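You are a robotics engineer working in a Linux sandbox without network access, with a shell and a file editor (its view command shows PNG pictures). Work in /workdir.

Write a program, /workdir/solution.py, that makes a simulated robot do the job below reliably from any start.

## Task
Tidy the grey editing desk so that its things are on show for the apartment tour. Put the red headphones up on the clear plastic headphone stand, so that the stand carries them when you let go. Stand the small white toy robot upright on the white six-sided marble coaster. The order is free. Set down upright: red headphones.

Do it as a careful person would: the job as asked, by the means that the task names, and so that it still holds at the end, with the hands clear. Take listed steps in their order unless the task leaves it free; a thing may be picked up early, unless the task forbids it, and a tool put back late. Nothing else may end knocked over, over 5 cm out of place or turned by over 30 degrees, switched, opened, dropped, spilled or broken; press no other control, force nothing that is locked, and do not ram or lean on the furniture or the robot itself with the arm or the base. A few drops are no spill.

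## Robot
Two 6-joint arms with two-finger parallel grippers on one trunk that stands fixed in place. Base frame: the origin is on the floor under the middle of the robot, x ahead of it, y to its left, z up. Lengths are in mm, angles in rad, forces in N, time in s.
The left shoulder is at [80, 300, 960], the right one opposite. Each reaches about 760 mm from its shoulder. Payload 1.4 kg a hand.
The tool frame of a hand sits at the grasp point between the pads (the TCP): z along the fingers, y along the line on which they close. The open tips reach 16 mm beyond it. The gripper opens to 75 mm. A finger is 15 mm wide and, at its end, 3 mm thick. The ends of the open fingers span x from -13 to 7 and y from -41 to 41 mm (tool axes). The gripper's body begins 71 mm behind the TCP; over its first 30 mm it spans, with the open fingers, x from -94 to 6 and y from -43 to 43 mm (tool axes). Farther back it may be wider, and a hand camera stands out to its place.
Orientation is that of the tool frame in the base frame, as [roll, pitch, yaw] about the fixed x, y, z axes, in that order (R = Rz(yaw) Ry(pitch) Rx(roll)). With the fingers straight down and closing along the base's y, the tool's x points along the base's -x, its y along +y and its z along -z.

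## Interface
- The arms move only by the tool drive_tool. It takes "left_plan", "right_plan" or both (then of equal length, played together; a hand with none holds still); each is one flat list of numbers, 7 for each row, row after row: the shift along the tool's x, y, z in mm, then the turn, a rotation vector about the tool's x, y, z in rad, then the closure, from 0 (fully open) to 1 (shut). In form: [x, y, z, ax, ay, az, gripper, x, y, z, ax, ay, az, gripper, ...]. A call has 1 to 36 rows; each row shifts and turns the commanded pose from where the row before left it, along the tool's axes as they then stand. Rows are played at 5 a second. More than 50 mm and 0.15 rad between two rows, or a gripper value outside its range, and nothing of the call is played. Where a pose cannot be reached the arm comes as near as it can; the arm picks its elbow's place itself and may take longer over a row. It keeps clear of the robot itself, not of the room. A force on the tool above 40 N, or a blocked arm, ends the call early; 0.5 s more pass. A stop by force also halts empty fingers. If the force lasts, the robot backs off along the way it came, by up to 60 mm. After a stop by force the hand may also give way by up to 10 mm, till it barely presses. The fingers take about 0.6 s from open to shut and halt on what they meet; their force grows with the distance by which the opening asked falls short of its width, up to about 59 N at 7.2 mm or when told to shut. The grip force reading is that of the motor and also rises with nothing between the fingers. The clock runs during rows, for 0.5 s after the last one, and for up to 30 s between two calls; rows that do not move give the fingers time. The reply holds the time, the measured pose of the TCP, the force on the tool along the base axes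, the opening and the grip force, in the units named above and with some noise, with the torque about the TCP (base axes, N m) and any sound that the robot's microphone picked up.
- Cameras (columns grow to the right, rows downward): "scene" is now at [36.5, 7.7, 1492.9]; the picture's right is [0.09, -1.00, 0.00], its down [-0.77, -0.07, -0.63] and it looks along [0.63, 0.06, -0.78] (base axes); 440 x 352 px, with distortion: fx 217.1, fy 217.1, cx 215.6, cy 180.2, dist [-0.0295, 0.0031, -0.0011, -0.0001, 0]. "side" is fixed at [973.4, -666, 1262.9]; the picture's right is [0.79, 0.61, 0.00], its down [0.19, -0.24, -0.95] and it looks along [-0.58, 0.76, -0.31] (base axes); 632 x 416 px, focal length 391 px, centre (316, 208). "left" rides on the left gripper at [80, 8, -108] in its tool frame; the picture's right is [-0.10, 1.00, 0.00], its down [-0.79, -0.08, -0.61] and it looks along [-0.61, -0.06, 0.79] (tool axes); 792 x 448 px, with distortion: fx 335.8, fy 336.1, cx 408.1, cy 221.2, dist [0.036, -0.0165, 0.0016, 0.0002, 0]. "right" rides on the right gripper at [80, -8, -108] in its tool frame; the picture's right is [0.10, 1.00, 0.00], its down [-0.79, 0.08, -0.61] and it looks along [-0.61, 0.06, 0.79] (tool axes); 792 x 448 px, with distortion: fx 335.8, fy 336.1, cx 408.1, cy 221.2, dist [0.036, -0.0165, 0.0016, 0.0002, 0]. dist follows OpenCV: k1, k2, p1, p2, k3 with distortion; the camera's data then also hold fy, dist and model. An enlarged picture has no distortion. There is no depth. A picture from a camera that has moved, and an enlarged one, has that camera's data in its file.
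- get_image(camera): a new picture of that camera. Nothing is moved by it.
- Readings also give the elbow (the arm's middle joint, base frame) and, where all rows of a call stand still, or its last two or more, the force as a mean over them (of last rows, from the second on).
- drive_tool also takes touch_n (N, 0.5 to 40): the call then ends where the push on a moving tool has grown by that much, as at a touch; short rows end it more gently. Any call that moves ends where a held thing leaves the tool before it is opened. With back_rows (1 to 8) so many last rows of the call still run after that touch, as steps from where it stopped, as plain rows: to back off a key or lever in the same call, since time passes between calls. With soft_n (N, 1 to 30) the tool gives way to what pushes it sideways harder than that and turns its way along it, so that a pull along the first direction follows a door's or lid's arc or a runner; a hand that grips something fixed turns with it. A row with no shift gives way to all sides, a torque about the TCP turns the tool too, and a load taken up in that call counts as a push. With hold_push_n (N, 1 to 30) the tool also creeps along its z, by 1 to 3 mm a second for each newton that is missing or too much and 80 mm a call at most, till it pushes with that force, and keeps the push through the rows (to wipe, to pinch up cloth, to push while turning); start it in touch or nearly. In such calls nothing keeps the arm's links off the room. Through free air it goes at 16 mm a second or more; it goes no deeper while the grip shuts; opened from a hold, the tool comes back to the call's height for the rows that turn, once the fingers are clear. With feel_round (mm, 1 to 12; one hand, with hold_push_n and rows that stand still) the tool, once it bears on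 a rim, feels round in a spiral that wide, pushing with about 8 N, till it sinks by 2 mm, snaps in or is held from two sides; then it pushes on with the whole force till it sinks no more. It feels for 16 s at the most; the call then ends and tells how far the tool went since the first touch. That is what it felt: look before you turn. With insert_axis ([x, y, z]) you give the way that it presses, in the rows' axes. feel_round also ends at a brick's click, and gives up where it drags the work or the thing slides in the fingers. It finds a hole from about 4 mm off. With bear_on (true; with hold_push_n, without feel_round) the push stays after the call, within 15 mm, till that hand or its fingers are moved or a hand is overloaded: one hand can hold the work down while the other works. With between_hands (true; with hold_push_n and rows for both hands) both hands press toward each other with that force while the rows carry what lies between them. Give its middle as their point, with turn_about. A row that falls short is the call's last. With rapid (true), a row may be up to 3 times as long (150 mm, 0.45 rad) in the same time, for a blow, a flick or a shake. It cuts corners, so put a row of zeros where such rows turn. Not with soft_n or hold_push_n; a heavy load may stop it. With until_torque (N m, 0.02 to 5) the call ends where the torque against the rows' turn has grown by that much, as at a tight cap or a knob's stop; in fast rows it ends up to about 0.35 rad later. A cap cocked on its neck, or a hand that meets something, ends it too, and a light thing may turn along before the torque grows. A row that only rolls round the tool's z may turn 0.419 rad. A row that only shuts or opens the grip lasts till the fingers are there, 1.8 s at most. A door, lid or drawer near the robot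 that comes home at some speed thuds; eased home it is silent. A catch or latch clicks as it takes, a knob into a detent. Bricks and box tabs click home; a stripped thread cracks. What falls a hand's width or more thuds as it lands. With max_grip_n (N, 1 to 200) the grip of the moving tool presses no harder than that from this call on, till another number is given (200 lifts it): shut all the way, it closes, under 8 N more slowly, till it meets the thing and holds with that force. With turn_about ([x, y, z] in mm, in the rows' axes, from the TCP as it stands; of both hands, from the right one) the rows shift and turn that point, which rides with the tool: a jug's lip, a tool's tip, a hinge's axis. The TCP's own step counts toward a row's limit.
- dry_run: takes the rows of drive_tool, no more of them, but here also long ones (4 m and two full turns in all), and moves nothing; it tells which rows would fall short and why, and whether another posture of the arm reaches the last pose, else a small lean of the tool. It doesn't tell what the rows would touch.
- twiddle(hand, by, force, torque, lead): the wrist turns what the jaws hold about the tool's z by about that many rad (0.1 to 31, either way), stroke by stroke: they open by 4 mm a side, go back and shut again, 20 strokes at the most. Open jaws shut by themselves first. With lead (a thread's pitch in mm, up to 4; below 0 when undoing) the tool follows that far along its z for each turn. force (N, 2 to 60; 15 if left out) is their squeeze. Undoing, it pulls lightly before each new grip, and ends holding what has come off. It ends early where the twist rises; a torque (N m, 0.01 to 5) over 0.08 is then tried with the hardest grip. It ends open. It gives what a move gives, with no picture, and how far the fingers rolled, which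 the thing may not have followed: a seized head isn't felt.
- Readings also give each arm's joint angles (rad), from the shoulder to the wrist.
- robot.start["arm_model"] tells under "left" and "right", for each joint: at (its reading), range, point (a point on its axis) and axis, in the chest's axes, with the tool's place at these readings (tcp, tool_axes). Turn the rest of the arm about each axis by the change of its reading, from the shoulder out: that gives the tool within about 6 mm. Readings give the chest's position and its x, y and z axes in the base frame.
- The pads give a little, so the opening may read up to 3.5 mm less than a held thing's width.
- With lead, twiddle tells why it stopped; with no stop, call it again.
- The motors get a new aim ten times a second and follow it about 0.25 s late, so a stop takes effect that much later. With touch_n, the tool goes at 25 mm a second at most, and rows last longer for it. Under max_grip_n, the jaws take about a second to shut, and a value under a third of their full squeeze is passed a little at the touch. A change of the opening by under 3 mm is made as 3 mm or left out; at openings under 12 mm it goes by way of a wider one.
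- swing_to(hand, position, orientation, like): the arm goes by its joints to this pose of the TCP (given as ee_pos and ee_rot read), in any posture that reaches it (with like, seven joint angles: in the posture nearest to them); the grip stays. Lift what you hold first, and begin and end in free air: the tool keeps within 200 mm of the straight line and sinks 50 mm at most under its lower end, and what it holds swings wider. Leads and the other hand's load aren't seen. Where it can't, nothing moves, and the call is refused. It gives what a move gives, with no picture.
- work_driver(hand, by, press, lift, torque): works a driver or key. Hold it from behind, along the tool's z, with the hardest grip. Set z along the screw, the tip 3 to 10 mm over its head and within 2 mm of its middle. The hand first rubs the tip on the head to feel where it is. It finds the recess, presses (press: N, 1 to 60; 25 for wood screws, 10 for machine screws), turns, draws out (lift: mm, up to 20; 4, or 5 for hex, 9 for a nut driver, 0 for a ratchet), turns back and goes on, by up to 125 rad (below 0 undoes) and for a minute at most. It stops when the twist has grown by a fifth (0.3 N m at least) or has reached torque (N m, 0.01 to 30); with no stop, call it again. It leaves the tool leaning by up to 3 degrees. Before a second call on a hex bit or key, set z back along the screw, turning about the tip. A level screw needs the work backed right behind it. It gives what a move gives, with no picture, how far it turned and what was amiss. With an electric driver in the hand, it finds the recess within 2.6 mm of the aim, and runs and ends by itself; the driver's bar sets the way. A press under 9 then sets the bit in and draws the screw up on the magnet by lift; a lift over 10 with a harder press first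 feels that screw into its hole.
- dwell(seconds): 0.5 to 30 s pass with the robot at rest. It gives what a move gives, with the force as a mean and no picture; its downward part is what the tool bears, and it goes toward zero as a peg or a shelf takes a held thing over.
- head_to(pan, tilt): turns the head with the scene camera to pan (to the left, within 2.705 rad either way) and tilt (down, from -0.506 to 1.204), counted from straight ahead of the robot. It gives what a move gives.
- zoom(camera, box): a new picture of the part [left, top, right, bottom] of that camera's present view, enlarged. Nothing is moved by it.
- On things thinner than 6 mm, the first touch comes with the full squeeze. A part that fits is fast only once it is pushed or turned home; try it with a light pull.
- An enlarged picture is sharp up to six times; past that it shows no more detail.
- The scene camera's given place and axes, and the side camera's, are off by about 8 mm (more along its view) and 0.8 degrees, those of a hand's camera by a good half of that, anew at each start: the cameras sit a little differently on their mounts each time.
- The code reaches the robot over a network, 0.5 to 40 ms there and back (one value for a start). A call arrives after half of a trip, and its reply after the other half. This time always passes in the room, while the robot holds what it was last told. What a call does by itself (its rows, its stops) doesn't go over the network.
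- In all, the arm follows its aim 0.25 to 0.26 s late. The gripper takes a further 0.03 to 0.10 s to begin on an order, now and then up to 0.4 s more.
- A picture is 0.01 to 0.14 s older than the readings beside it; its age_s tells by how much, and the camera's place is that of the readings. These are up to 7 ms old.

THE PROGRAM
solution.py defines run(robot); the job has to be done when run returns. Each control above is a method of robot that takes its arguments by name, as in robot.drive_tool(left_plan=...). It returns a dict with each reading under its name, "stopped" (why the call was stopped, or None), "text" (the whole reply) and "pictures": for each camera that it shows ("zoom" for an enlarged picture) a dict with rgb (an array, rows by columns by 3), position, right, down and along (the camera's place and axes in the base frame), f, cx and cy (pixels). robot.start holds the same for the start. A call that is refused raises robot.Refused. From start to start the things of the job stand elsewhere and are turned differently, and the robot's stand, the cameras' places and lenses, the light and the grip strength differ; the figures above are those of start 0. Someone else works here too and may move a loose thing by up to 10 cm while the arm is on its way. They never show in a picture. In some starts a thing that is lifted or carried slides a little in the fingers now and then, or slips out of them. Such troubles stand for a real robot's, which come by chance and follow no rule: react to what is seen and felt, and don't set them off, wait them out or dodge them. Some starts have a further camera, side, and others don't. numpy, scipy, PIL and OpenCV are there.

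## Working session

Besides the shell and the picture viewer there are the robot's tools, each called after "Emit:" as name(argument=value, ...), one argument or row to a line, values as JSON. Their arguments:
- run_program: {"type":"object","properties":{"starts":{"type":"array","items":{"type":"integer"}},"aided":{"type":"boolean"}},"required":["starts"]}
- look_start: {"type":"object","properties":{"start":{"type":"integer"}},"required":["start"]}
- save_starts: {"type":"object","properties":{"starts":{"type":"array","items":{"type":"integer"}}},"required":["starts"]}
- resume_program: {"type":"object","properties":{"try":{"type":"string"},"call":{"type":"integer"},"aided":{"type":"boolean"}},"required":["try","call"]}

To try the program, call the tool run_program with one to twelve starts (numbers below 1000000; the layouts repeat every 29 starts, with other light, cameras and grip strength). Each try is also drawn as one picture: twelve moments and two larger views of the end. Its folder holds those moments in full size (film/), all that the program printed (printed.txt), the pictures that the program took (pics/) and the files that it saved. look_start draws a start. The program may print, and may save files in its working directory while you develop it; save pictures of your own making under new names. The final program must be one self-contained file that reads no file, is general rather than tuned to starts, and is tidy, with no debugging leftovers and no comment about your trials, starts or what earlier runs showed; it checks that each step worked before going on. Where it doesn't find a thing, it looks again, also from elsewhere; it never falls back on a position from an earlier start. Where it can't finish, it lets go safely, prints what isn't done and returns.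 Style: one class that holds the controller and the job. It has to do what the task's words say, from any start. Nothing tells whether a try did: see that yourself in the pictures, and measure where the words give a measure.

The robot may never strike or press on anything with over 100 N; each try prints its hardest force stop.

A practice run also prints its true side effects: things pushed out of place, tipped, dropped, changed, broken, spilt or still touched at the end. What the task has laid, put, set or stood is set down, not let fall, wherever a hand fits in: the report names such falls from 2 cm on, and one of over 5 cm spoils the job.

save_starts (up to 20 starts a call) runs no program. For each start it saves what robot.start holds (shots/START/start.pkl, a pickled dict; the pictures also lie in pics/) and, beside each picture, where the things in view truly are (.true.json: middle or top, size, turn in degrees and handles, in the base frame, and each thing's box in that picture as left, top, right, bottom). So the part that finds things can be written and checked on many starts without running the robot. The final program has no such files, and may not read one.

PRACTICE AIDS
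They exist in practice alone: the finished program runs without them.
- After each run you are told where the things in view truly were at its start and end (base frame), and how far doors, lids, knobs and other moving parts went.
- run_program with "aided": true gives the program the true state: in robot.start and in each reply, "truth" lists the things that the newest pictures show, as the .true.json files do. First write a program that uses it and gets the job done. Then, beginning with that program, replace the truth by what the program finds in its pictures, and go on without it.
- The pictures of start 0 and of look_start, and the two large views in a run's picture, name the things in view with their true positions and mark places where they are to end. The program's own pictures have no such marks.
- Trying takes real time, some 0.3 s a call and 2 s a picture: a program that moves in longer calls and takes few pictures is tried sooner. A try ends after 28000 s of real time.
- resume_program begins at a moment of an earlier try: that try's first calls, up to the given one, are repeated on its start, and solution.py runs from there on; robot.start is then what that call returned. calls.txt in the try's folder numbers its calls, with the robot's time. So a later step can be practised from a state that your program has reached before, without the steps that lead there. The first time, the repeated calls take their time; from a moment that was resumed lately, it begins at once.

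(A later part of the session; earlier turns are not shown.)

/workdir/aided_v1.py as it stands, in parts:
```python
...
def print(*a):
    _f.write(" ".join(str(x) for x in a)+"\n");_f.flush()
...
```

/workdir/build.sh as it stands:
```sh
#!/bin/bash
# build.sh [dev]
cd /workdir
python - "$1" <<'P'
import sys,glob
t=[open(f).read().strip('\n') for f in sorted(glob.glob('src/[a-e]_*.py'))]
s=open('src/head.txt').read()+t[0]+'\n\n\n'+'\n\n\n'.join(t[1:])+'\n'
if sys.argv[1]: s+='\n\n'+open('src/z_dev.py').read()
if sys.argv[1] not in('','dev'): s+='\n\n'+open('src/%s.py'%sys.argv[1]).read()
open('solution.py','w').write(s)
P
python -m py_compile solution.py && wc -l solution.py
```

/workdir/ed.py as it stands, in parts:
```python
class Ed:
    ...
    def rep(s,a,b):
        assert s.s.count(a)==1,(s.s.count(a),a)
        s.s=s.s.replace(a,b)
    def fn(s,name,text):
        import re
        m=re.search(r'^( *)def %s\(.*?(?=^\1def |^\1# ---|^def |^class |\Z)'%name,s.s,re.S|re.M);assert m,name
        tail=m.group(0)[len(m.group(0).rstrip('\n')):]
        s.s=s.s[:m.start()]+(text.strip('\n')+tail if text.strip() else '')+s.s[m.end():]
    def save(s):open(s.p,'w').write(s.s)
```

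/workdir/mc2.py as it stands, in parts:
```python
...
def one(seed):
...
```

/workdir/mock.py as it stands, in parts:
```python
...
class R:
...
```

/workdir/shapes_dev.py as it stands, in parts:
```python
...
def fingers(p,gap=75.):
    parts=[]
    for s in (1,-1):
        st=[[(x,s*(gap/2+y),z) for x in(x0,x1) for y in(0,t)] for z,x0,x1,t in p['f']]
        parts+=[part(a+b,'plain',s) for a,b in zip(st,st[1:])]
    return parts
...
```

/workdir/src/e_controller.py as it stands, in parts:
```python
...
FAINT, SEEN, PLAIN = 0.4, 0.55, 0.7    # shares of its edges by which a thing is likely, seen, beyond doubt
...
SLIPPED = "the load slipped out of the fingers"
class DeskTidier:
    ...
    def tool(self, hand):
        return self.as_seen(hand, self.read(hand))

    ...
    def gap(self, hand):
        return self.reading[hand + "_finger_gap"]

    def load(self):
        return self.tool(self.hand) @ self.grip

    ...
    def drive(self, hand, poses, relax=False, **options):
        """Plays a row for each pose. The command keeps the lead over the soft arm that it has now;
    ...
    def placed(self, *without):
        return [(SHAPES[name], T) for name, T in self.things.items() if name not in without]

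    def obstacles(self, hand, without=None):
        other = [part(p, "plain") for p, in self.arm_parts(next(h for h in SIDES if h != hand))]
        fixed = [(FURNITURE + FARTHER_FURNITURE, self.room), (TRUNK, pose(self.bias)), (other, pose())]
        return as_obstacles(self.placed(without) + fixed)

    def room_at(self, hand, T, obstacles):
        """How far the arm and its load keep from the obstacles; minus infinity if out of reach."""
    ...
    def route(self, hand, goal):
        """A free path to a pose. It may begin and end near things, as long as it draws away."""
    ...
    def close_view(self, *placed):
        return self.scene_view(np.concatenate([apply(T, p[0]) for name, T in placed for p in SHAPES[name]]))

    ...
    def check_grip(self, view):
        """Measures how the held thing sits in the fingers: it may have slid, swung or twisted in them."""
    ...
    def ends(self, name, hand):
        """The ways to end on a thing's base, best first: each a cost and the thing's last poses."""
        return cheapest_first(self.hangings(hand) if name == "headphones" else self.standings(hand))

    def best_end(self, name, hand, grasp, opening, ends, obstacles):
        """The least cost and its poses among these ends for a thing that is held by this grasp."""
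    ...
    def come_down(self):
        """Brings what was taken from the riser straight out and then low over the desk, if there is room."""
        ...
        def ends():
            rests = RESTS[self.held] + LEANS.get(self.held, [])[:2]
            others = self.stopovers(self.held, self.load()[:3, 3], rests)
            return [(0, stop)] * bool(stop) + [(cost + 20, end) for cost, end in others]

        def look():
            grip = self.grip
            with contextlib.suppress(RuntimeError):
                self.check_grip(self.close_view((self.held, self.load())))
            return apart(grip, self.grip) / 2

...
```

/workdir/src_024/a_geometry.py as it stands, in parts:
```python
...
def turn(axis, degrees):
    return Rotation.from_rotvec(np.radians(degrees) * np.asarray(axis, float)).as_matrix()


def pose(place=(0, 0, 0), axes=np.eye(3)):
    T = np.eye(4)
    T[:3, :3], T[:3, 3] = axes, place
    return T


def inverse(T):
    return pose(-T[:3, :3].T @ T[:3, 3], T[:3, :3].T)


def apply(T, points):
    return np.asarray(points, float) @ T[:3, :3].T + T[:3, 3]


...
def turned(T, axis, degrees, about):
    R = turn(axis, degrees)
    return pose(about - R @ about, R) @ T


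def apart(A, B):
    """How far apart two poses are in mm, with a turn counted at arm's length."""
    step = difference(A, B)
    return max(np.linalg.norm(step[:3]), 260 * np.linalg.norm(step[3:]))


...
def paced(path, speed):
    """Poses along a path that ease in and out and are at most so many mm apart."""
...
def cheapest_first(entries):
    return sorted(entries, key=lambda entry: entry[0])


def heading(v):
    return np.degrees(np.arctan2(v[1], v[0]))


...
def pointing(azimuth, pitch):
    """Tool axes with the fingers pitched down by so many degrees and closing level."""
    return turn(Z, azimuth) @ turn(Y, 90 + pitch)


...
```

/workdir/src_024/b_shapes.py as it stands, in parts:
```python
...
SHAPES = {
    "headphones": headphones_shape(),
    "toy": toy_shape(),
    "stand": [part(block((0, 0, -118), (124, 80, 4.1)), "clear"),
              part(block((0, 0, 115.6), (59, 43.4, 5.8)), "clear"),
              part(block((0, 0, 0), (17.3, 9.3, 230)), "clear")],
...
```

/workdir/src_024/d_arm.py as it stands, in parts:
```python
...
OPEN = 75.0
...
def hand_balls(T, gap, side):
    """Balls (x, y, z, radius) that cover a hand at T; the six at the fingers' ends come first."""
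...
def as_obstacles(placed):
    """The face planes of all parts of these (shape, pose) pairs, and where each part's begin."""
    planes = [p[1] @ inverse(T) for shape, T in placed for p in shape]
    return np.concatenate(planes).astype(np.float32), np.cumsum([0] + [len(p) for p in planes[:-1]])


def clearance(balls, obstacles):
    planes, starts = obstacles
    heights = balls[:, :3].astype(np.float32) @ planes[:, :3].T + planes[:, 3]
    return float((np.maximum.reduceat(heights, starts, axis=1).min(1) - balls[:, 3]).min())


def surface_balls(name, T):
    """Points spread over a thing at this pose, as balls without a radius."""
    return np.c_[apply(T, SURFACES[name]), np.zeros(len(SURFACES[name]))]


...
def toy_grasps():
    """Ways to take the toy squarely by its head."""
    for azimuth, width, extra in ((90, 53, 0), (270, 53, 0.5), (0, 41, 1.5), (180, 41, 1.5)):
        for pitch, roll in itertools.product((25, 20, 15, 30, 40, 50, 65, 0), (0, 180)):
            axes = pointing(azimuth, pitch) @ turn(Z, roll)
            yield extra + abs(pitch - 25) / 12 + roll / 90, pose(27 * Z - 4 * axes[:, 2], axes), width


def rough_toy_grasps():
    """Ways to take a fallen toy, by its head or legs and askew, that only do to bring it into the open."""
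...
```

```bash
cd /workdir && cat src/head.txt src/d_arm.py src/b_shapes.py src/z_dev.py
```

```text
"""Hangs the red headphones on the clear stand and stands the toy robot on the marble coaster.

Things are found by fitting the edges of simple shapes to the camera pictures. Grasps and routes are
planned with the arms' kinematics, and each step is checked by sight or feel before the next begins.
Lengths are in mm."""
# ---------------------------------------------------------------- the arms
SIDES = {"left": 1, "right": -1}
JOINTS = [0, 1, 3, 4, 5, 6]
OPEN = 75.0
STRAIGHT = 0.17    # the least bend of the elbow (rad)
TRUNK = [part(span((-150, 160), (-400, 400), (0, 990)), "plain")]


def as_arm(model, chest, side):
    axes = np.array(model["axis"], float)[JOINTS] @ chest[:3, :3].T
    axes /= np.linalg.norm(axes, axis=1)[:, None]
    points = apply(chest, model["point"])[JOINTS]
    tool = chest @ pose(model["tcp"], Rotation.from_matrix(np.array(model["tool_axes"]).T).as_matrix())
    wrist = points[4] + axes[4] * (axes[4] @ (points[5] - points[4]))
    arm = {"at": np.array(model["at"])[JOINTS], "range": np.array(model["range"])[JOINTS].T,
           "points": points, "axes": axes, "tool": tool, "side": side,
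           "wrist": apply(inverse(tool), wrist),
           "shoulder": (np.hypot(*(points[1] - points[0])[:2]), points[1, 2] - points[0, 2]),
           "links": np.linalg.norm(np.diff([*points[1:4], wrist], axis=0), axis=1)}
    arm["bends"] = bends(arm, tool)
    arm["senses"] = np.sign(bends(arm, forward(arm, arm["at"] + 0.1)[0]) - arm["bends"])
    return arm


def forward(arm, q):
    """The tool's pose at these joint angles, and each joint's point and axis."""
    R, t, points, axes = np.eye(3), np.zeros(3), [], []
    for point, axis, angle in zip(arm["points"], arm["axes"], q - arm["at"]):
        points.append(R @ point + t)
        axes.append(R @ axis)
        R = R @ cv2.Rodrigues(axis * angle)[0]
        t = points[-1] - R @ point
    return pose(t, R) @ arm["tool"], np.array(points), np.array(axes)


def bends(arm, T):
    """The arm's swing, its three pitches, and the hand's sway and roll for a tool pose."""
    x, y, z = T[:3, :3] @ arm["wrist"] + T[:3, 3] - arm["points"][0]
    swing = math.atan2(y, x)
    c, s = math.cos(swing), math.sin(swing)
    across = c * T[1, :3] - s * T[0, :3]
    pitch = math.atan2(-T[2, 2], c * T[0, 2] + s * T[1, 2])
    upper, fore, short = arm["links"]
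    out = math.hypot(x, y) - arm["shoulder"][0] - short * math.cos(pitch)
    up = z - arm["shoulder"][1] + short * math.sin(pitch)
    fold = (out ** 2 + up ** 2 - upper ** 2 - fore ** 2) / (2 * upper * fore)
    fold = min(max(fold, -1), math.cos(STRAIGHT))
    elbow = math.acos(fold)
    shoulder = -math.atan2(up, out) - math.atan2(fore * math.sin(elbow), upper + fore * fold)
    return np.array([swing, shoulder, elbow, math.remainder(pitch - shoulder - elbow, math.tau),
                     math.atan2(across[2], math.hypot(*across[:2])), math.atan2(across[0], across[1])])


def solve(arm, T, spare):
    """The joint angles for a tool pose, with so much to spare (rad) at each limit, or None."""
    bent = bends(arm, T)
    if bent[2] < STRAIGHT + 0.01 + 1.4 * spare or abs(bent[4]) > 1.3 - spare:
        return None
    q = arm["at"] + arm["senses"] * (bent - arm["bends"])
    return q if (q > arm["range"][0] + spare).all() and (q < arm["range"][1] - spare).all() else None


def within_reach(arm, T):
    """This tool pose, or else one near it that the joints allow."""
    if solve(arm, T, 0.02) is not None:
        return T
    q = arm["at"] + arm["senses"] * (bends(arm, T) - arm["bends"])
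    return forward(arm, q.clip(arm["range"][0] + 0.02, arm["range"][1] - 0.02))[0]


def strain(arm, T, q):
    """A cost that grows as the arm stretches out and as its joints near their limits."""
    _, _, elbow, _, sway, _ = bends(arm, T)
    spare = np.minimum(q - arm["range"][0], arm["range"][1] - q)
    return (np.maximum(0, 1 - spare / 0.45) ** 2).sum() * 3 + 12 * max(0, 0.75 - elbow) ** 2 + sway ** 2


def hand_balls(T, gap, side):
    """Balls (x, y, z, radius) that cover a hand at T; the six at the fingers' ends come first."""
    finger = [(0, 2, 8, 2), (-7, 4, -10, 11), (-14, 8, -28, 19), (-6, 11, -52, 16),
              (-40, 11, -52, 18), (-75, 11, -54, 17), (-85, 18, -48, 8), (1, 18, -48, 8)]
    balls = [(x, s * (y + gap / 2), z, r) for x, y, z, r in finger for s in (1, -1)]
    balls += [(x, y, -78, 22) for x in (-13, -44, -75) for y in (-24, 24)]
    balls += [(-43, 0, -110, 33), (-43, 0, -150, 34)]
    balls += [(x, 8 * side, -108, r) for x, r in ((5, 8), (25, 8), (45, 8), (80, 18))]
    balls = np.array(balls, float)
    return np.c_[apply(T, balls[:, :3]), balls[:, 3]]


def forearm(arm, q, T):
    """The wrist, the way to its motor, the bend before it and the elbow, for a hand that is seen at T."""
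    tool, points, axes = forward(arm, q)
    points = points + (T - tool)[:3, 3]
    return points[4], arm["side"] * axes[4], points[3], points[2]


def arm_balls(arm, q, T, gap):
    """Balls that cover the hand at T, and then the forearm."""
    wrist, motor, bend, elbow = forearm(arm, q, T)
    links = [(wrist, 38), (wrist + 25 * motor, 38), ((wrist + bend) / 2, 42)]
    links += [(bend + k / 6 * (elbow - bend), 45) for k in range(7)]
    return np.r_[hand_balls(T, gap, arm["side"]), [(*p, r) for p, r in links]]


def gripper_shape(gap):
    """Convex parts that cover the fingers, their slides and the gripper's body in a picture."""
    slides = [(block((-42, side * (gap / 2 + 12), -54), (98, 24, 24)),) for side in (1, -1)]
    return fingers_shape(gap) + slides + [(block((-44, 0, -72), (100, 86, 30)),)]


def arm_shape(arm, q, T, gap):
    """Convex parts, in the base frame, that cover the hand at T and the forearm in a picture."""
    wrist, motor, bend, elbow = forearm(arm, q, T)
    parts = [p[0] for p in gripper_shape(gap)] + [
        drum((-43, 0, -80), (-43, 0, -175), 31 * X, 31 * Y), block((30, 8 * arm["side"], -108), (90, 10, 10)),
        block((80, 8 * arm["side"], -108), (30, 24, 30), 8)]
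    parts = [apply(T, p) for p in parts]
    for a, b, size in ((wrist, wrist + 22 * motor, 72), (wrist, bend, 76), (bend, elbow, 86)):
        parts.append(np.r_[block(a, [size] * 3, size / 2.5), block(b, [size] * 3, size / 2.5)])
    return [(p,) for p in parts]


def as_obstacles(placed):
    """The face planes of all parts of these (shape, pose) pairs, and where each part's begin."""
    planes = [p[1] @ inverse(T) for shape, T in placed for p in shape]
    return np.concatenate(planes).astype(np.float32), np.cumsum([0] + [len(p) for p in planes[:-1]])


def clearance(balls, obstacles):
    planes, starts = obstacles
    heights = balls[:, :3].astype(np.float32) @ planes[:, :3].T + planes[:, 3]
    return float((np.maximum.reduceat(heights, starts, axis=1).min(1) - balls[:, 3]).min())


def surface_balls(name, T):
    """Points spread over a thing at this pose, as balls without a radius."""
    return np.c_[apply(T, SURFACES[name]), np.zeros(len(SURFACES[name]))]


def surface(shape):
    """Points about a finger's width apart on the faces of a shape."""
    points = []
    for corners, planes, *_ in shape:
        middles = np.r_[corners, ((corners[:, None] + corners) / 2).reshape(-1, 3)]
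        points.append(middles[(middles @ planes[:, :3].T + planes[:, 3]).max(1) > -0.5])
    points = np.concatenate(points)
    return points[np.unique(np.floor(points / 12), axis=0, return_index=True)[1]]


def hidden_share(eye, points, balls):
    """The share of these points that the balls hide from an eye."""
    rays, centres = points - eye, balls[:, :3] - eye
    along = rays @ centres.T / np.linalg.norm(rays, axis=1)[:, None]
    return ((centres ** 2).sum(1) - along ** 2 < balls[:, 3] ** 2).any(1).mean()


SURFACES = {name: surface(SHAPES[name]) for name in ("headphones", "toy")}


def headphones_grasps():
    """Ways to take the band by its edges: (cost, tool pose on the thing, opening it leaves).
    Fingers that slant toward the band's top leave room for the cups to droop."""
    itself = as_obstacles([(SHAPES["headphones"], pose())])
    for side, (place, angle, cost), pitch, roll in itertools.product(
            (-1, 1), (((85, 0, 48), 72, 0), ((69, 0, 75), 48, 2)), (0, 15, -15, 30, -30, 45, -45), (0, 180)):
        axes = turn(Y, side * (angle - 90)) @ pointing(-90, pitch) @ turn(Z, roll)
        grasp = pose(np.multiply(place, (side, 1, 1)), axes)
        if clearance(hand_balls(grasp, OPEN, 0)[6:], itself) > 10:
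            yield cost + abs(pitch + 15) / 8 + roll / 90, grasp, 30


def toy_grasps():
    """Ways to take the toy squarely by its head."""
    for azimuth, width, extra in ((90, 53, 0), (270, 53, 0.5), (0, 41, 1.5), (180, 41, 1.5)):
        for pitch, roll in itertools.product((25, 20, 15, 30, 40, 50, 65, 0), (0, 180)):
            axes = pointing(azimuth, pitch) @ turn(Z, roll)
            yield extra + abs(pitch - 25) / 12 + roll / 90, pose(27 * Z - 4 * axes[:, 2], axes), width


def rough_toy_grasps():
    """Ways to take a fallen toy, by its head or legs and askew, that only do to bring it into the open."""
    itself, points = as_obstacles([(SHAPES["toy"], pose())]), SURFACES["toy"]
    for azimuth, skew, pitch, roll, (height, cost) in itertools.product(
            (0, 30, 90, 150, 180, 210, 270, 330), (0, 15, -15, 30, -30, 45, -45), range(-60, 76, 15), (0, 180),
            ((27, 5), (-35, 7))):
        axes = turn(Z, azimuth) @ turn(X, skew) @ pointing(0, pitch) @ turn(Z, roll)
        grasp = pose(height * Z - 4 * axes[:, 2], axes)
        balls = hand_balls(grasp, OPEN, 0)
        x, y, z = apply(inverse(grasp), points).T
        taken = y[(abs(x) < 10) & (abs(z) < 16)]
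        if abs(taken).max() < 33 and clearance(balls[:6], itself) > 0 and clearance(balls[6:], itself) > 3:
            yield cost + (skew / 20) ** 2 + (azimuth % 90 > 0), grasp, np.ptp(taken)


GRASPS = {"headphones": list(headphones_grasps()), "toy": list(toy_grasps())}
ROUGH_GRASPS = {"headphones": [], "toy": list(rough_toy_grasps())}
def span(xs, ys, zs):
    return np.array([(x, y, z) for x in xs for y in ys for z in zs], float)


def mirrored(parts):
    return [part(points * (side, 1, 1), *rest) for side in (1, -1) for points, *rest in parts]


def headphones_shape():
    """Upright about their middle: x from cup to cup, z up to the top of the band."""
    band = np.array([(0, 100.6, 14.9), (29.9, 99.7, 15), (45.2, 95.6, 15), (63.4, 81.4, 14.9),
                     (79.2, 62.9, 14.9), (88.2, 41.1, 14.7), (91.7, 15.3, 15), (92.7, -3.7, 12.6),
                     (89.8, -31.9, 6.3)])
    spine = band[:, :1] * X + band[:, 1:2] * Z
    outward = np.cross(np.r_[[X], np.gradient(spine, axis=0)[1:]], Y)
    outward *= band[:, 2:] / np.linalg.norm(outward, axis=1)[:, None]
    sections = [ring(c, a, 6.3 * Y, 12) for c, a in zip(spine, outward)]
    parts = [(np.r_[a, b], "band", "band") for a, b in zip(sections, sections[1:])]
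    cup = pose((43.4, 0, -57), turn(Y, 17.9))
    for look, rings in (
            ("shell", [(0, 42.6, 51.9), (12, 42, 51.4), (19.7, 34.5, 43.6), (22.8, 30.4, 34.7)]),
            ("cushion", [(0, 42.6, 51.9), (-7.1, 43.9, 53.5), (-16.1, 40.3, 49.6)]),
            ("recess", [(-16.1, 24, 29.3), (-16.4, 24, 29.3)])):
        points = np.concatenate([ring(x * X, a * Y, b * Z, 20) for x, a, b in rings])
        parts.append((apply(cup, points), look))
    parts += [(block((87.1, y, -12.6), (7.3, 1, 31.1)), "bright") for y in (10.9, -10.9)]
    return mirrored(parts)


def toy_shape():
    """Upright about its middle, facing along -y."""
    return [part(block((0, 0, 27.4), (54.8, 41.9, 42.8), 12), "white"),
            part(block((0, 0, -9.6), (34.6, 26.6, 35.7), 5.9), "white"),
            part(block((0, -13.6, -9.4), (19.4, 0.3, 15.1)), "slate")] + mirrored([
                (block((11, -1.4, -38), (15.9, 31.3, 19.8), 2.6), "white"),
                (drum((11, -22.6, 29), (11, -22.9, 29), 6.3 * X, 6.3 * Z), "slate"),
                (drum((20, 0, 27.3), (30.2, 0, 27.3), 6.6 * Y, 6.6 * Z), "slate"),
                (drum((14, 1.2, 6.7), (27.1, -4.3, -19.3), (0, 3.9, -0.8), (3.6, 0.4, 1.7), 12), "slate")])


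def fingers_shape(gap):
    stations = [(16, -5.2, 6.2, 3.1), (-3.7, -21, 6, 6.1), (-19.1, -30.1, 6.5, 10.7),
                (-54.8, -53.6, 7.6, 24.3)]
    sections = [span((x0, x1), (gap / 2, gap / 2 + thick), (z,)) for z, x0, x1, thick in stations]
    return [part(np.r_[a, b] * (1, side, 1), "plain", side)
            for side in (1, -1) for a, b in zip(sections, sections[1:])]


def upright_slab(a, b, low, high, back):
    return [(*(np.add(end, k * np.array(back))), z) for end in (a, b) for k in (0, 1) for z in (low, high)]


SHAPES = {
    "headphones": headphones_shape(),
    "toy": toy_shape(),
    "stand": [part(block((0, 0, -118), (124, 80, 4.1)), "clear"),
              part(block((0, 0, 115.6), (59, 43.4, 5.8)), "clear"),
              part(block((0, 0, 0), (17.3, 9.3, 230)), "clear")],
    "coaster": [part(drum(5 * Z, 5.5 * Z, 58 * X, 58 * Y, 6), "bright")],
}
# How each thing can rest: its axes, its middle's height, and the turns (degrees) worth trying.
RESTS = {
    "headphones": [(turn(X, 101), 35, range(0, 360, 6))],
    "toy": [(np.eye(3), 48, range(0, 360, 15))]
    + [(turn(X, a), 19, range(0, 360, 10)) for a in (-86, 86)]
    + [(turn(X, 90) @ turn(Z, a), 28, range(0, 360, 12)) for a in (60, 90, 120, -60, -90, -120)],
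    "stand": [(np.eye(3), 120, range(0, 180, 10))],
    "coaster": [(np.eye(3), 5.5, range(0, 60, 10))],
}
LEANS = {"headphones": [(turn(X, a), height, range(0, 360, 10))
                        for a, height in ((85, 47), (65, 69), (45, 88), (20, 108))]}
# The furniture in its own frame: x along the desk, y toward its back, z up from the floor.
DESK, RISER, FOOT = 760, 860, 869
DESK_FRONT, DESK_END, RISER_FRONT, RISER_END = 183, 745, 480, 652
FOOT_MIDDLE, FOOT_RADIUS = (388, 664), 94
PILLAR = 755, -285
FURNITURE = [
    part(span((-720, 754), (DESK_FRONT, 760), (735, DESK)), "plain"),
    part(span((-640, RISER_END), (RISER_FRONT, 753), (850, RISER)), "plain", "riser"),
    part(span((315, RISER_END), (RISER_FRONT, 753), (DESK, 850)), "plain", "riser"),
    part(upright_slab((124, 737), (628.5, 538), 928, 1249.5, (2.4, 6.3)), "black"),
    part(drum((*FOOT_MIDDLE, RISER), (*FOOT_MIDDLE, FOOT - 1), FOOT_RADIUS * X, FOOT_RADIUS * Y, 24), "black"),
    part(span((810, 1121), (222, 591), (758, 778)), "plain"),
]
FARTHER_FURNITURE = [
    part(upright_slab((-400, 545), (105, 735), 922, 1250, (-7, 20)), "black"),
    part(drum((*FOOT_MIDDLE, RISER), (*FOOT_MIDDLE, 1020), 30 * X, 30 * Y, 8), "black"),
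    part(span((530, 630), (595, 670), (RISER, 876)), "black"),
    part(drum((*PILLAR, 0), (*PILLAR, 2000), 296 * X, 296 * Y, 32), "white"),
]
# ======== development only
import pickle, time, traceback
np.set_printoptions(precision=1, suppress=True, linewidth=220)
_f = open("dev.txt", "w"); _log = []; _truth = {}; _depth = [0]
_N = {'red headphones': 'headphones', 'headphone stand': 'stand', 'marble coaster': 'coaster', 'toy robot': 'toy'}
def _p(*a):
    _f.write("%3d " % len(_log) + "  " * _depth[0] + " ".join(str(x) for x in a) + "\n"); _f.flush()
def _s(T):
    if T is None: return "None"
    return "%s yaw %d tilt %.1f" % (T[:3, 3], heading(T[:3, 0]), tilt(T))
def _t(name):
    t = _truth.get(name)
    return "" if t is None else " TRUE %s yaw %d tilt %d" % (np.array(t['centre']), t['yaw'], t['tilt'])
_call = DeskTidier.call
def call(self, control, **k):
    r = _call(self, control, **k)
    _log.append((control, k, {a: b for a, b in r.items() if a != 'pictures'}, list(r.get('pictures', {}))))
    for t in r.get('truth', []):
        if t['name'] in _N: _truth[_N[t['name']]] = t
    extra = [l for l in r['text'].split('\n') if not l.startswith(('left_', 'right_', 'chest', 'head', 'time', 'truth', 'left joints', 'right joints'))]
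    if control == 'drive_tool':
        h = 'left' if 'left_plan' in k else 'right'
        _p("drive", h, len(k[h + '_plan']) // 7, "t=%.0f" % r['time_s'], self.tool(h)[:3, 3], "F", r[h + '_ft_force'], "gap", r[h + '_finger_gap'],
           ("load " + _s(self.load()) + _t(self.held)) if self.held else "", ("!!! %s" % extra) if extra else "")
    return r
DeskTidier.call = call
_search = search
def search(shape, view, guesses, *a, **k):
    t = time.process_time(); T, s = _search(shape, view, guesses, *a, **k)
    name = next((n for n in SHAPES if SHAPES[n] is shape), 'room' if shape is FURNITURE else 'fingers')
    _p("search", name, len(guesses), "%.2f" % s, _s(T), _t(name), "%.1fs" % (time.process_time() - t))
    return T, s
def _wrap(name, after=None):
    f = getattr(DeskTidier, name)
    def g(self, *a, **k):
        _p(name, *[x for x in a if isinstance(x, (str, int, float, bool))]); _depth[0] += 1
        try: r = f(self, *a, **k)
        except RuntimeError as e:
            _depth[0] -= 1; _p("XX", name, e); raise
        _depth[0] -= 1
        if after: _p("->", after(self, r, *a))
        return r
    setattr(DeskTidier, name, g)
for _n in "look_for_base survey pick come_down draw_clear lower let_go hang set_down put_aside clear_hands locate travel give_up".split(): _wrap(_n)
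_wrap("confirm", lambda s, r, name, *a: "%s %s %s%s" % (r, name, _s(s.things.get(name)), _t(name)))
_wrap("sight", lambda s, r, h, name, *a: "%s bias %s lean %s mount %.2f" % (_s(s.things[name]), s.bias, np.degrees(Rotation.from_matrix(s.lean[h][:3, :3]).as_rotvec()), s.mounts[h][1]))
_wrap("plan", lambda s, r, name: "%s g%d stop %s" % (r[0], [i for i, x in enumerate(GRASPS[name] + ROUGH_GRASPS[name]) if x[1] is r[1]][0], _s(r[3] and r[3][-1])))
_wrap("carry", lambda s, r, *a: _s(r[0]) + " > " + _s(r[-1]))
_wrap("watch", lambda s, r: "%.1f" % r)
_wrap("is_on_base", lambda s, r, name, T: "%s off %s" % (r, (apply(T, CROWN) - CROWN - HUNG * Z if name == "headphones" else T[:3, 3] - STOOD * Z) - s.things[BASES[name]][:3, 3]))
def run(robot):
    t = time.process_time()
    try: DeskTidier(robot).work()
    except Exception:
        _p(traceback.format_exc()); print(traceback.format_exc()[-600:])
    finally:
        pickle.dump(_log, open('log.pkl', 'wb')); print("calls", len(_log), "cpu %.0f" % (time.process_time() - t))
```

```bash
cd /workdir && cat src/a_geometry.py | sed -n 1,128p; cat ed.py; cat mock.py | head -80
```

```text
import contextlib
import functools
import itertools
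import math
import re

import cv2
import numpy as np
from scipy.spatial import ConvexHull
from scipy.spatial.transform import Rotation

X, Y, Z = np.eye(3)


# ---------------------------------------------------------------- poses

def turn(axis, degrees):
    return Rotation.from_rotvec(np.radians(degrees) * np.asarray(axis, float)).as_matrix()


def pose(place=(0, 0, 0), axes=np.eye(3)):
    T = np.eye(4)
    T[:3, :3], T[:3, 3] = axes, place
    return T


def inverse(T):
    return pose(-T[:3, :3].T @ T[:3, 3], T[:3, :3].T)


def apply(T, points):
    return np.asarray(points, float) @ T[:3, :3].T + T[:3, 3]


def shifted(T, by):
    return pose(T[:3, 3] + by, T[:3, :3])


def difference(A, B):
    """The shift (mm) and rotation vector (rad) that take pose B to pose A, in base axes."""
    return np.r_[A[:3, 3] - B[:3, 3], Rotation.from_matrix(A[:3, :3] @ B[:3, :3].T).as_rotvec()]


def moved(T, step):
    return pose(T[:3, 3] + step[:3], Rotation.from_rotvec(step[3:]).as_matrix() @ T[:3, :3])


def turned(T, axis, degrees, about):
    R = turn(axis, degrees)
    return pose(about - R @ about, R) @ T


def apart(A, B):
    """How far apart two poses are in mm, with a turn counted at arm's length."""
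    step = difference(A, B)
    return max(np.linalg.norm(step[:3]), 260 * np.linalg.norm(step[3:]))


def between(A, B, share, pivot=np.eye(4)):
    """The pose that share of the way from A to B, on which a pivot riding on them goes straight."""
    return moved(A @ pivot, share * difference(B @ pivot, A @ pivot)) @ inverse(pivot)


def path_through(poses, pivot=np.eye(4), spacing=18):
    path = [poses[0]]
    for A, B in zip(poses, poses[1:]):
        count = int(apart(A, B) / spacing) + 1
        path += [between(A, B, k / count, pivot) for k in range(1, count + 1)]
    return path


def milestones(path):
    return np.cumsum([0] + [apart(A, B) + 1e-6 for A, B in zip(path, path[1:])])


def paced(path, speed):
    """Poses along a path that ease in and out and are at most so many mm apart."""
    along = milestones(path)
    t = np.linspace(0, 1, int(1.35 * along[-1] / speed) + 2)[1:]
    marks = np.interp((t - 0.35 * np.sin(math.tau * t) / math.tau) * along[-1], along, range(len(path)))
    return [between(path[k], path[k + 1], mark - k)
            for mark, k in zip(marks, np.minimum(marks.astype(int), len(path) - 2))]


def cheapest_first(entries):
    return sorted(entries, key=lambda entry: entry[0])


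def heading(v):
    return np.degrees(np.arctan2(v[1], v[0]))


def tilt(T):
    return np.degrees(np.arccos(np.clip(T[2, 2], -1, 1)))


def pointing(azimuth, pitch):
    """Tool axes with the fingers pitched down by so many degrees and closing level."""
    return turn(Z, azimuth) @ turn(Y, 90 + pitch)


# ---------------------------------------------------------------- shapes
# A shape is a list of convex parts: (corners, face planes, look, group).

def part(points, look, group=None):
    points = np.asarray(points, float)
    planes = np.unique(ConvexHull(points).equations.round(3), axis=0)
    return points, planes, look, group or object()


def block(centre, size, rounding=0.0):
    """The corners of a box, with rounded edges if asked for."""
    signs = np.array([(i, j, k) for i in (-1, 1) for j in (-1, 1) for k in (-1, 1)])
    corner = np.asarray(size) / 2 - rounding
    if rounding:
        ways = np.array([(i, j, k) for i in (0, 1) for j in (0, 1) for k in (0, 1)][1:])
        corner = corner + rounding * ways / np.linalg.norm(ways, axis=1)[:, None]
    return centre + (signs[:, None] * np.atleast_2d(corner)).reshape(-1, 3)


def ring(centre, a, b, count=16):
    """Points round an ellipse with the half axes a and b."""
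    t = np.arange(count)[:, None] * 2 * np.pi / count
    return centre + np.cos(t) * a + np.sin(t) * b


def drum(start, end, a, b, count=16):
    return np.r_[ring(start, a, b, count), ring(end, a, b, count)]
class Ed:
    def __init__(s,p='/workdir/src/e_controller.py'):s.p=p;s.s=open(p).read()
    def rep(s,a,b):
        assert s.s.count(a)==1,(s.s.count(a),a)
        s.s=s.s.replace(a,b)
    def fn(s,name,text):
        import re
        m=re.search(r'^( *)def %s\(.*?(?=^\1def |^\1# ---|^def |^class |\Z)'%name,s.s,re.S|re.M);assert m,name
        tail=m.group(0)[len(m.group(0).rstrip('\n')):]
        s.s=s.s[:m.start()]+(text.strip('\n')+tail if text.strip() else '')+s.s[m.end():]
    def save(s):open(s.p,'w').write(s.s)
from dev import *
import sys,copy
N={'red headphones':'headphones','headphone stand':'stand','marble coaster':'coaster','toy robot':'toy'}
def layout(s):
    T={}
    for f in glob.glob(f'shots/{s}/pics/*.true.json'):
        for t in json.load(open(f))['things']:
            if t['name'] in N:T[N[t['name']]]=truthT(t)
    return T
class R:
    Refused=KeyError
    start=S0
class M(DeskTidier):
    def __init__(s,n):
        R.start=copy.copy(S0);super().__init__(R)
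        s.things=layout(n);off=s.things['headphones'][:3,3]-(425,28,794)
        s.room=pose((off[0],off[1],0),turn(Z,-45));s.scene={'camera':pose((36,0,1493))}
        for h in SIDES:s.put(h,PARKS[h])
    def put(s,h,T):
        T=s.as_read(h,T);q=solve(s.arms[h],T,-.05);s.reading[h+'_ee_pos']=T[:3,3];s.reading[h+'_ee_rot']=Rotation.from_matrix(T[:3,:3]).as_euler('xyz')
        s.reading[h+'_joint angles']=np.insert(q,2,0)
    def go(s,h,T):
        t=time.time();p=s.route(h,T);ob=s.obstacles(h)
        s.out+=' | %d/%d %.1fs'%(milestones(p)[-1],apart(p[0],p[-1]),time.time()-t)
        if s.held:s.out+=' top %d'%max((P@s.grip)[2,3] for P in p)
        s.put(h,T)
    def drive(s,h,poses,*a,**k):s.put(h,poses[-1]);s.out+=' down%d'%s.load()[2,3]
    def job(s,name):
        s.out=''
        for rnd in range(4):
            t=time.time();h,g,o,stop=s.plan(name)
            s.out+=' %s %s %s%.1fs'%(h,gname(name,g),'STOP ' if stop is not None else '',time.time()-t)
            G=s.things[name]@g;s.go(h,s.approach(h,G)[0]);s.hand,s.held,s.grip=h,name,inverse(g);s.things.pop(name)
            s.reading[h+'_finger_gap']=o
            s.put(h,shifted(G,30*Z-10*G[:3,2]*(1,1,0)));s.come_down()
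            c,end=s.best_end(name,h,g,o,s.ends(name,h) if stop is None else [(0,stop)],s.obstacles(h))
            if end is None: s.out+=' NOGOAL';return
            B=s.things[BASES[name]][:3,3];goal=end[-1]
            s.out+=' cost %.1f az %d off %d tilt %d'%(c,heading((goal@g)[:3,2]),np.linalg.norm((goal[:3,3]-B)[:2]),tilt(goal))
            if len(end)>2:s.out+=' yaw %d>%d lift %d'%(heading(end[0][:3,0]),heading(goal[:3,0]),end[0][2,3]-goal[2,3]+.5)
            s.go(h,end[0]@g);s.held=None;s.things[name]=goal;s.reading[h+'_finger_gap']=75
            s.put(h,goal@g@pose(-75*Z));s.go(h,s.as_seen(h,PARKS[h]))
            if stop is None:return
        s.out+=' !! loops'
def gname(name,g):return ([ 'g%d'%i for i,x in enumerate(GRASPS[name]) if x[1] is g]+['r%d'%i for i,x in enumerate(ROUGH_GRASPS[name]) if x[1] is g])[0]
if __name__=='__main__':
    for n in range(29):
        m=M(n)
        for name in BASES:
            try:m.job(name)
            except RuntimeError as e:m.out+=' !! %s'%e
            print(n,name[:3],m.out)
```

```bash
cd /workdir && cat mc2.py; cat summ2.py; ls runs | tail -20
```

```text
from mock import *
import collections
from multiprocessing import Pool
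what=sys.argv[1];N_=int(sys.argv[2])
def one(seed):
    rng=np.random.default_rng(seed)
    while True:
        n=int(rng.integers(29));m=M(n)
        if what=='toy':m.things['headphones']=pose(m.things['stand'][:3,3]+HUNG*Z,turn(Z,80))
        a,b=m.things[what][:3,3],m.things[BASES[what]][:3,3]
        p=a+rng.uniform(0,1)**2*(b-a)+rng.normal(0,110 if what=='toy' else 60,3)
        k=rng.choice(range(1,9),p=[.35,.35]+[.05]*6) if what=='toy' else rng.integers(2)
        axes,height,_=RESTS[what][k if what=='toy' else 0]
        T=pose(m.grounded(what,p[None])[0]+height*Z,turn(Z,rng.uniform(0,360))@axes)
        P=apply(T,np.concatenate([p[0] for p in SHAPES[what]]));r=apply(inverse(m.room),P);c=apply(inverse(m.room),T[:3,3])
        if c[1]<DESK_FRONT+20 or c[0]>DESK_END-20 or c[1]>720:continue
        if c[2]>850 and (c[1]<RISER_FRONT+15 or c[0]>RISER_END-15):continue
        others=as_obstacles([(FURNITURE[1:]+FARTHER_FURNITURE,m.room)]+[(SHAPES[o],X_) for o,X_ in m.things.items() if o!=what])
        if clearance(np.c_[P+(0,0,5),np.zeros(len(P))],others)<0:continue
        break
    m.things[what]=T;t=time.time()
    try:m.job(what)
    except RuntimeError as e:m.out+=' !! %s'%e
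    bad='!!' in m.out or 'NOGOAL' in m.out
    return c,apply(inverse(m.room),apply(T,40*Z)),k,bad,m.out,time.time()-t
with Pool(2) as pool:R_=pool.map(one,range(N_),1)
im=np.full((650,900,3),255,np.uint8);px=lambda p:(int(p[0]+100),int(800-p[1]))
for pts,*_ in FURNITURE+FARTHER_FURNITURE:cv2.polylines(im,[cv2.convexHull(np.array([px(p) for p in pts]))],True,(150,150,150))
for c,h,k,bad,out,t in R_:
    col=(0,0,255) if bad and 'no hand' in out else (255,0,255) if bad else (0,160,255) if 'STOP' in out else (0,160,0)
    cv2.arrowedLine(im,px(2*c-h),px(h),col,1 if k>2 else 2,cv2.LINE_AA,tipLength=.25)
cv2.imwrite('v/cover.png',im)
print('bad',np.mean([r[3] for r in R_]),'stop',np.mean(['STOP' in r[4] for r in R_]),'time',np.mean([r[5] for r in R_]),max(r[5] for r in R_))
for i,r in enumerate(R_):
    if r[3] and 'no hand' not in r[4]:print(i,r[0],r[4][-200:])
import sys,glob,re,collections
for d in sorted(glob.glob('runs/%s_start*'%sys.argv[1])):
    t=open(d+'/printed.txt').read();c=collections.Counter(l[:90] for l in t.split('\n') if l.startswith(('Setback','Not done')))
    s=''
    try:
        D=open(d+'/dev.txt').read().split('\n')
        big=[(l.split()[0],l.split()[-1]) for l in D if re.match(r'^ *\d+ +-> [\d.]+$',l) and float(l.split()[-1])>9]
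        s=str(big)+str([l.split('->')[1].split(' stop')[0] for l in D if re.search(r'-> (left|right) g',l)])
    except FileNotFoundError:pass
    print(d[5:],s,dict(c))
024_start27
025_start301
025_start302
025_start303
025_start304
025_start305
025_start306
025_start307
025_start308
025_start309
025_start310
025_start311
025_start312
026_start305
027_start0
027_start14
027_start15
027_start19
027_start27
027_start8
```

```bash
cd /workdir && cp -r src src_027 && python - <<'P'
from ed import Ed
e=Ed()
e.rep('''            if self.held and (self.gap(self.hand) < 4 or "left the tool" in reply["text"]):
                self.held = None
                raise RuntimeError(SLIPPED)
''','''            self.check_hold()
''')
e.rep('''    def arm_parts(self, hand):
''','''    def check_hold(self):
        if self.held and (self.gap(self.hand) < 4 or "left the tool" in self.reading["text"]):
            self.held = None
            raise RuntimeError(SLIPPED)

    def arm_parts(self, hand):
''')
e.rep('''        """Measures how the held thing sits in the fingers: it may have slid, swung or twisted in them."""
''','''        """Measures how the held thing has slid, swung or twisted in the fingers. Tells if it is seen."""
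''')
e.rep('''        swung = [turned(load, y''','''        self.check_hold()
        swung = [turned(load, y''')
e.rep('''        if best[1] < FAINT:
            raise RuntimeError(f"the {self.held} can't be made out in the hand")
        self.grip = inverse(tool) @ best[0]
''','''        if best[1] > FAINT:
            self.grip = inverse(tool) @ best[0]
        return best[1] > FAINT
''')
e.rep('''        self.check_grip(view)
''','''        if not self.check_grip(view):
            raise RuntimeError(f"the {self.held} can't be made out in the hand")
''')
e.rep('''            with contextlib.suppress(RuntimeError):
                self.check_grip(self.close_view((self.held, self.load())))
''','''            self.check_grip(self.close_view((self.held, self.load())))
''')
e.fn('carry','''
    def carry(self, ends, look):
        """Takes the held thing to where the best of some ends begins, looking on the way. Gives that end.
        If something shifts, it chooses again, with a liking for ends near the last choice."""
        hand, end = self.hand, None
        look()
        self.come_down()
        for _ in range(6):
            grasp = inverse(self.grip)
            choice = cheapest_first((cost + (apart(poses[0], end[0]) / 60 if end else 0), poses)
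                                    for cost, poses in ends())
            _, end = self.best_end(self.held, hand, grasp, self.gap(hand), choice, self.obstacles(hand))
            if end is None:
                raise RuntimeError(f"the {self.held} can't be put there with this grip")
            self.meant = end[-1] @ grasp
            path = self.route(hand, end[0] @ grasp)
            for leg in np.array_split(path[1:], len(path) // 10 + 1):
                self.drive(hand, paced([self.tool(hand), *leg], 28))
                if look() > 15:
                    break
            else:
                return end
        raise RuntimeError(f"the {self.held} or the goal kept shifting")
''')
e.save()
P
export OMP_NUM_THREADS=1 OPENBLAS_NUM_THREADS=1; ./build.sh && head -5 dev.py && time python mc2.py headphones 120
```

```text
1433 solution.py
import numpy as np,cv2,glob,pickle,json,time,os
for _f in sorted(glob.glob('/workdir/src/[a-e]_*.py')): exec(compile(open(_f).read(),_f,'exec'))
from util import load
from data import pictures
from mont import mont
bad 0.16666666666666666 stop 0.36666666666666664 time 1.1202288488547008 5.112069129943848
19 [641.6 351.1 795. ]  right g19 STOP 0.7s | 266/266 0.0s cost 0.4 az 76 off 382 tilt 101 !! the right arm finds no free way
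28 [701.2 337.3 795. ]  right g4 STOP 0.6s | 262/262 0.0s cost 0.9 az 103 off 435 tilt 101 !! the right arm finds no free way
34 [647.4 351.4 795. ]  right g19 STOP 0.8s | 275/275 0.0s cost 1.0 az 76 off 354 tilt 101 !! the right arm finds no free way
42 [618.  259.2 795. ]  right g14 STOP 0.5s | 247/247 0.0s cost 1.4 az -8 off 432 tilt 101 !! the right arm finds no free way
50 [656.5 244.2 795. ]  right g25 0.2s | 462/460 0.2s cost 6.0 az -25 off 0 tilt 0 yaw 75>75 lift 28 !! the right arm finds no free way
96 [622.5 209.  795. ]  right g5 STOP 0.5s | 223/223 0.0s cost 0.6 az -32 off 303 tilt 101 !! the right arm finds no free way
116 [703.8 267.3 795. ]  right g15 0.6s | 506/506 0.0s cost 7.2 az -8 off 0 tilt 0 yaw 81>81 lift 28 !! the right arm finds no free way
118 [664.6 338.5 795. ]  right g4 STOP 0.5s | 289/289 0.0s cost 1.0 az 103 off 415 tilt 101 !! the right arm finds no free way
real	1m8.290s
user	2m14.650s
sys	0m0.151s
```

```bash
cd /workdir && export OMP_NUM_THREADS=1 OPENBLAS_NUM_THREADS=1 && sed -e '/^with Pool/,$d' mc2.py > mc3.py && sed -i 's/^    m.things\[what\]=T;t=time.time()/    m.things[what]=T;t=time.time();global LAST;LAST=m/' mc3.py && cat >> mc3.py <<'P'
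for seed in map(int,sys.argv[3:]):
    r=one(seed);m=LAST;R=inverse(m.room)
    print(seed,r[0].round(),r[4][-120:])
    for k,T in m.things.items():print('  ',k,apply(R,T[:3,3]).round(),round(heading((R@T)[:3,0])))
    h=m.hand;T=m.tool(h);ob=m.obstacles(h)
    if m.held:
        print('   load',apply(R,m.load()[:3,3]).round(),'up dir',(R@m.load())[:3,2].round(2),'tool',apply(R,T[:3,3]).round(),'room',m.room_at(h,T,ob), 'load room',clearance(surface_balls(m.held,m.load()),ob), [round(clearance(surface_balls(m.held,m.load()),as_obstacles([p]))) for p in m.placed()])
P
python mc3.py headphones 0 19 28 34 42 50 96 116 118
```

```text
19 [642. 351. 795.]  right g19 STOP 0.7s | 266/266 0.0s cost 0.4 az 76 off 382 tilt 101 !! the right arm finds no free way
   stand [651. 366. 880.] 72
   toy [356. 598. 917.] -48
   coaster [491. 281. 765.] 172
   load [635. 349. 825.] up dir [-0.8 -0.5 -0.2] tool [643. 252. 816.] room 13.66461181640625 load room 13.66461181640625 [14, 178, 29]
28 [701. 337. 795.]  right g4 STOP 0.5s | 262/262 0.0s cost 0.9 az 103 off 435 tilt 101 !! the right arm finds no free way
   stand [705. 342. 880.] -76
   toy [355. 598. 917.] -48
   coaster [474. 284. 765.] -139
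   load [700. 331. 825.] up dir [-0.3 -0.9 -0.2] tool [604. 316. 816.] room 22.16473388671875 load room 22.16473388671875 [22, 249, 67]
34 [647. 351. 795.]  right g19 STOP 0.7s | 275/275 0.0s cost 1.0 az 76 off 354 tilt 101 !! the right arm finds no free way
   stand [692. 380. 880.] 153
   toy [356. 598. 917.] -48
   coaster [525. 272. 765.] -177
   load [641. 351. 825.] up dir [-0.9 -0.3 -0.2] tool [624. 255. 816.] room 3.66815185546875 load room 3.66815185546875 [4, 177, 29]
42 [618. 259. 795.]  right g14 STOP 0.5s | 247/247 0.0s cost 1.4 az -8 off 432 tilt 101 !! the right arm finds no free way
   stand [696. 255. 880.] -44
   toy [356. 599. 917.] -48
   coaster [511. 338. 765.] -29
   load [613. 256. 825.] up dir [ 0.9 -0.4 -0.2] tool [655. 165. 811.] room -1.79656982421875 load room -1.79656982421875 [-2, 215, 24]
50 [656. 244. 795.]  right g25 0.2s | 462/460 0.2s cost 6.0 az -25 off 0 tilt 0 yaw 75>75 lift 28 !! the right arm finds no free way
   stand [696. 255. 880.] -44
   toy [356. 599. 917.] -48
   coaster [511. 338. 765.] -29
   load [657. 242. 825.] up dir [-1.  -0.1 -0.2] tool [593. 164. 811.] room 10.98828125 load room 10.98828125 [11, 240, 30]
96 [623. 209. 795.]  right g5 STOP 0.4s | 223/223 0.0s cost 0.6 az -32 off 303 tilt 101 !! the right arm finds no free way
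   stand [636. 261. 880.] -106
   toy [355. 598. 917.] -48
   coaster [565. 418. 765.] -173
   load [620. 206. 825.] up dir [ 0.9  0.4 -0.2] tool [695. 145. 816.] room 17.177825927734375 load room 17.177825927734375 [17, 263, 56]
116 [704. 267. 795.]  right g15 0.5s | 506/506 0.0s cost 7.2 az -8 off 0 tilt 0 yaw 81>81 lift 28 !! the right arm finds no free way
   stand [685. 291. 880.] 27
   toy [355. 598. 917.] -48
   coaster [518. 392. 765.] -175
   load [702. 268. 825.] up dir [-1.   0.2 -0.2] tool [641. 192. 816.] room 8.18505859375 load room 22.25341796875 [25, 257, 52]
118 [665. 339. 795.]  right g4 STOP 0.5s | 289/289 0.0s cost 1.0 az 103 off 415 tilt 101 !! the right arm finds no free way
   stand [684. 303. 880.] 90
   toy [355. 598. 917.] -48
   coaster [528. 344. 765.] -89
   load [663. 332. 825.] up dir [-0.4 -0.9 -0.2] tool [566. 327. 816.] room 14.3345947265625 load room 14.3345947265625 [14, 215, 32]
```

View /workdir/v/cover.png

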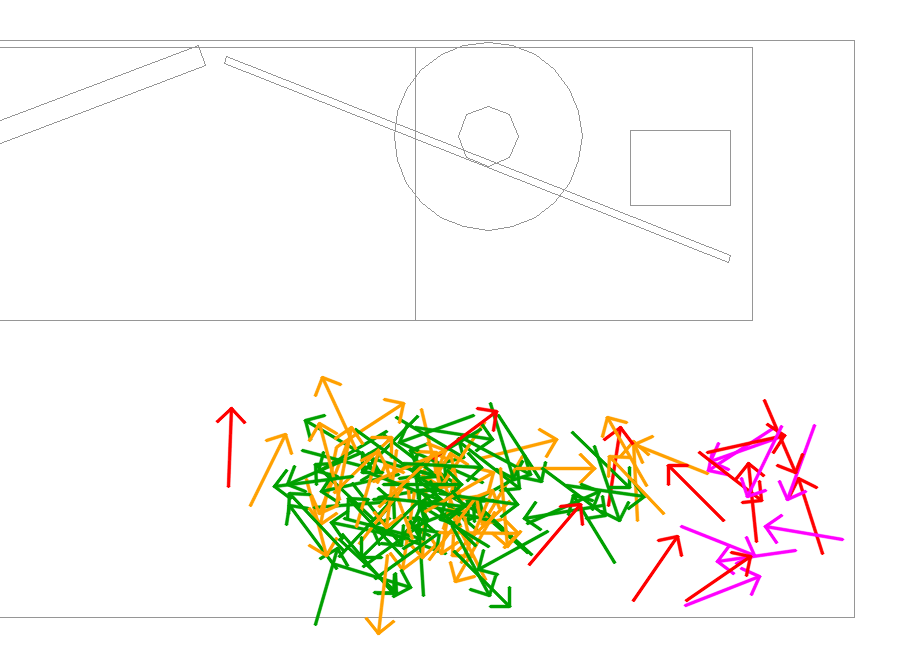

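```bash
cd /workdir && export OMP_NUM_THREADS=1 OPENBLAS_NUM_THREADS=1 && python - <<'P'
from ed import Ed
e=Ed('src/d_arm.py')
e.fn('headphones_grasps','''
def headphones_grasps(places, skews):
    """Ways to take the band by its edges: (cost, tool pose on the thing, opening it leaves).
    Fingers that slant toward the band's top leave room for the cups to droop."""
    itself = as_obstacles([(SHAPES["headphones"], pose())])
    for side, (place, angle, cost), skew, pitch, roll in itertools.product(
            (-1, 1), places, skews, (0, 15, -15, 30, -30, 45, -45), (0, 180)):
        axes = turn(Y, side * (angle - 90)) @ turn(Z, skew) @ pointing(-90, pitch) @ turn(Z, roll)
        grasp = pose(np.multiply(place, (side, 1, 1)), axes)
        if clearance(hand_balls(grasp, OPEN, 0)[6:], itself) > 10:
            yield cost + abs(pitch + 15) / 8 + abs(skew) / 10 + roll / 90, grasp, 30
''')
e.rep('''GRASPS = {"headphones": list(headphones_grasps()), "toy": list(toy_grasps())}
ROUGH_GRASPS = {"headphones": [], "toy": list(rough_toy_grasps())}''','''BAND_SIDE, BAND_TOP = [((85, 0, 48), 72, 0), ((69, 0, 75), 48, 2)], [((45, 0, 95), 26, 5), ((10, 0, 100), 0, 6)]
GRASPS = {"headphones": list(headphones_grasps(BAND_SIDE, (0,))), "toy": list(toy_grasps())}
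ROUGH_GRASPS = {"headphones": [*headphones_grasps(BAND_TOP, (0,)), *headphones_grasps(BAND_SIDE + BAND_TOP, (25, -25))],
                "toy": list(rough_toy_grasps())}''')
e.save()
P
python -c "
from dev import *
print(len(GRASPS['headphones']),len(ROUGH_GRASPS['headphones']))"; time python mc2.py headphones 120 | cut -c1-200
```

```text
30 148
bad 0.15833333333333333 stop 0.38333333333333336 time 1.3997957666714986 6.101904392242432
19 [641.6 351.1 795. ]  right g19 STOP 0.9s | 266/266 0.0s cost 0.4 az 76 off 382 tilt 101 !! the right arm finds no free way
28 [701.2 337.3 795. ]  right g4 STOP 0.8s | 262/262 0.0s cost 0.9 az 103 off 435 tilt 101 !! the right arm finds no free way
34 [647.4 351.4 795. ]  right g19 STOP 0.9s | 275/275 0.0s cost 1.0 az 76 off 354 tilt 101 !! the right arm finds no free way
42 [618.  259.2 795. ]  right g14 STOP 0.7s | 247/247 0.0s cost 1.4 az -8 off 432 tilt 101 !! the right arm finds no free way
50 [656.5 244.2 795. ]  right g25 0.2s | 462/460 0.3s cost 6.0 az -25 off 0 tilt 0 yaw 75>75 lift 28 !! the right arm finds no free way
82 [680.  363.3 795. ]  right r7 STOP 0.8s | 304/304 0.0s cost 1.9 az 15 off 438 tilt 101 !! the right arm finds no free way
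96 [622.5 209.  795. ]  right g5 STOP 0.5s | 223/223 0.0s cost 0.6 az -32 off 303 tilt 101 !! the right arm finds no free way
116 [703.8 267.3 795. ]  right g15 0.9s | 506/506 0.0s cost 7.2 az -8 off 0 tilt 0 yaw 81>81 lift 28 !! the right arm finds no free way
118 [664.6 338.5 795. ]  right g4 STOP 0.7s | 289/289 0.0s cost 1.0 az 103 off 415 tilt 101 !! the right arm finds no free way
real	1m25.368s
user	2m47.727s
sys	0m0.192s
```

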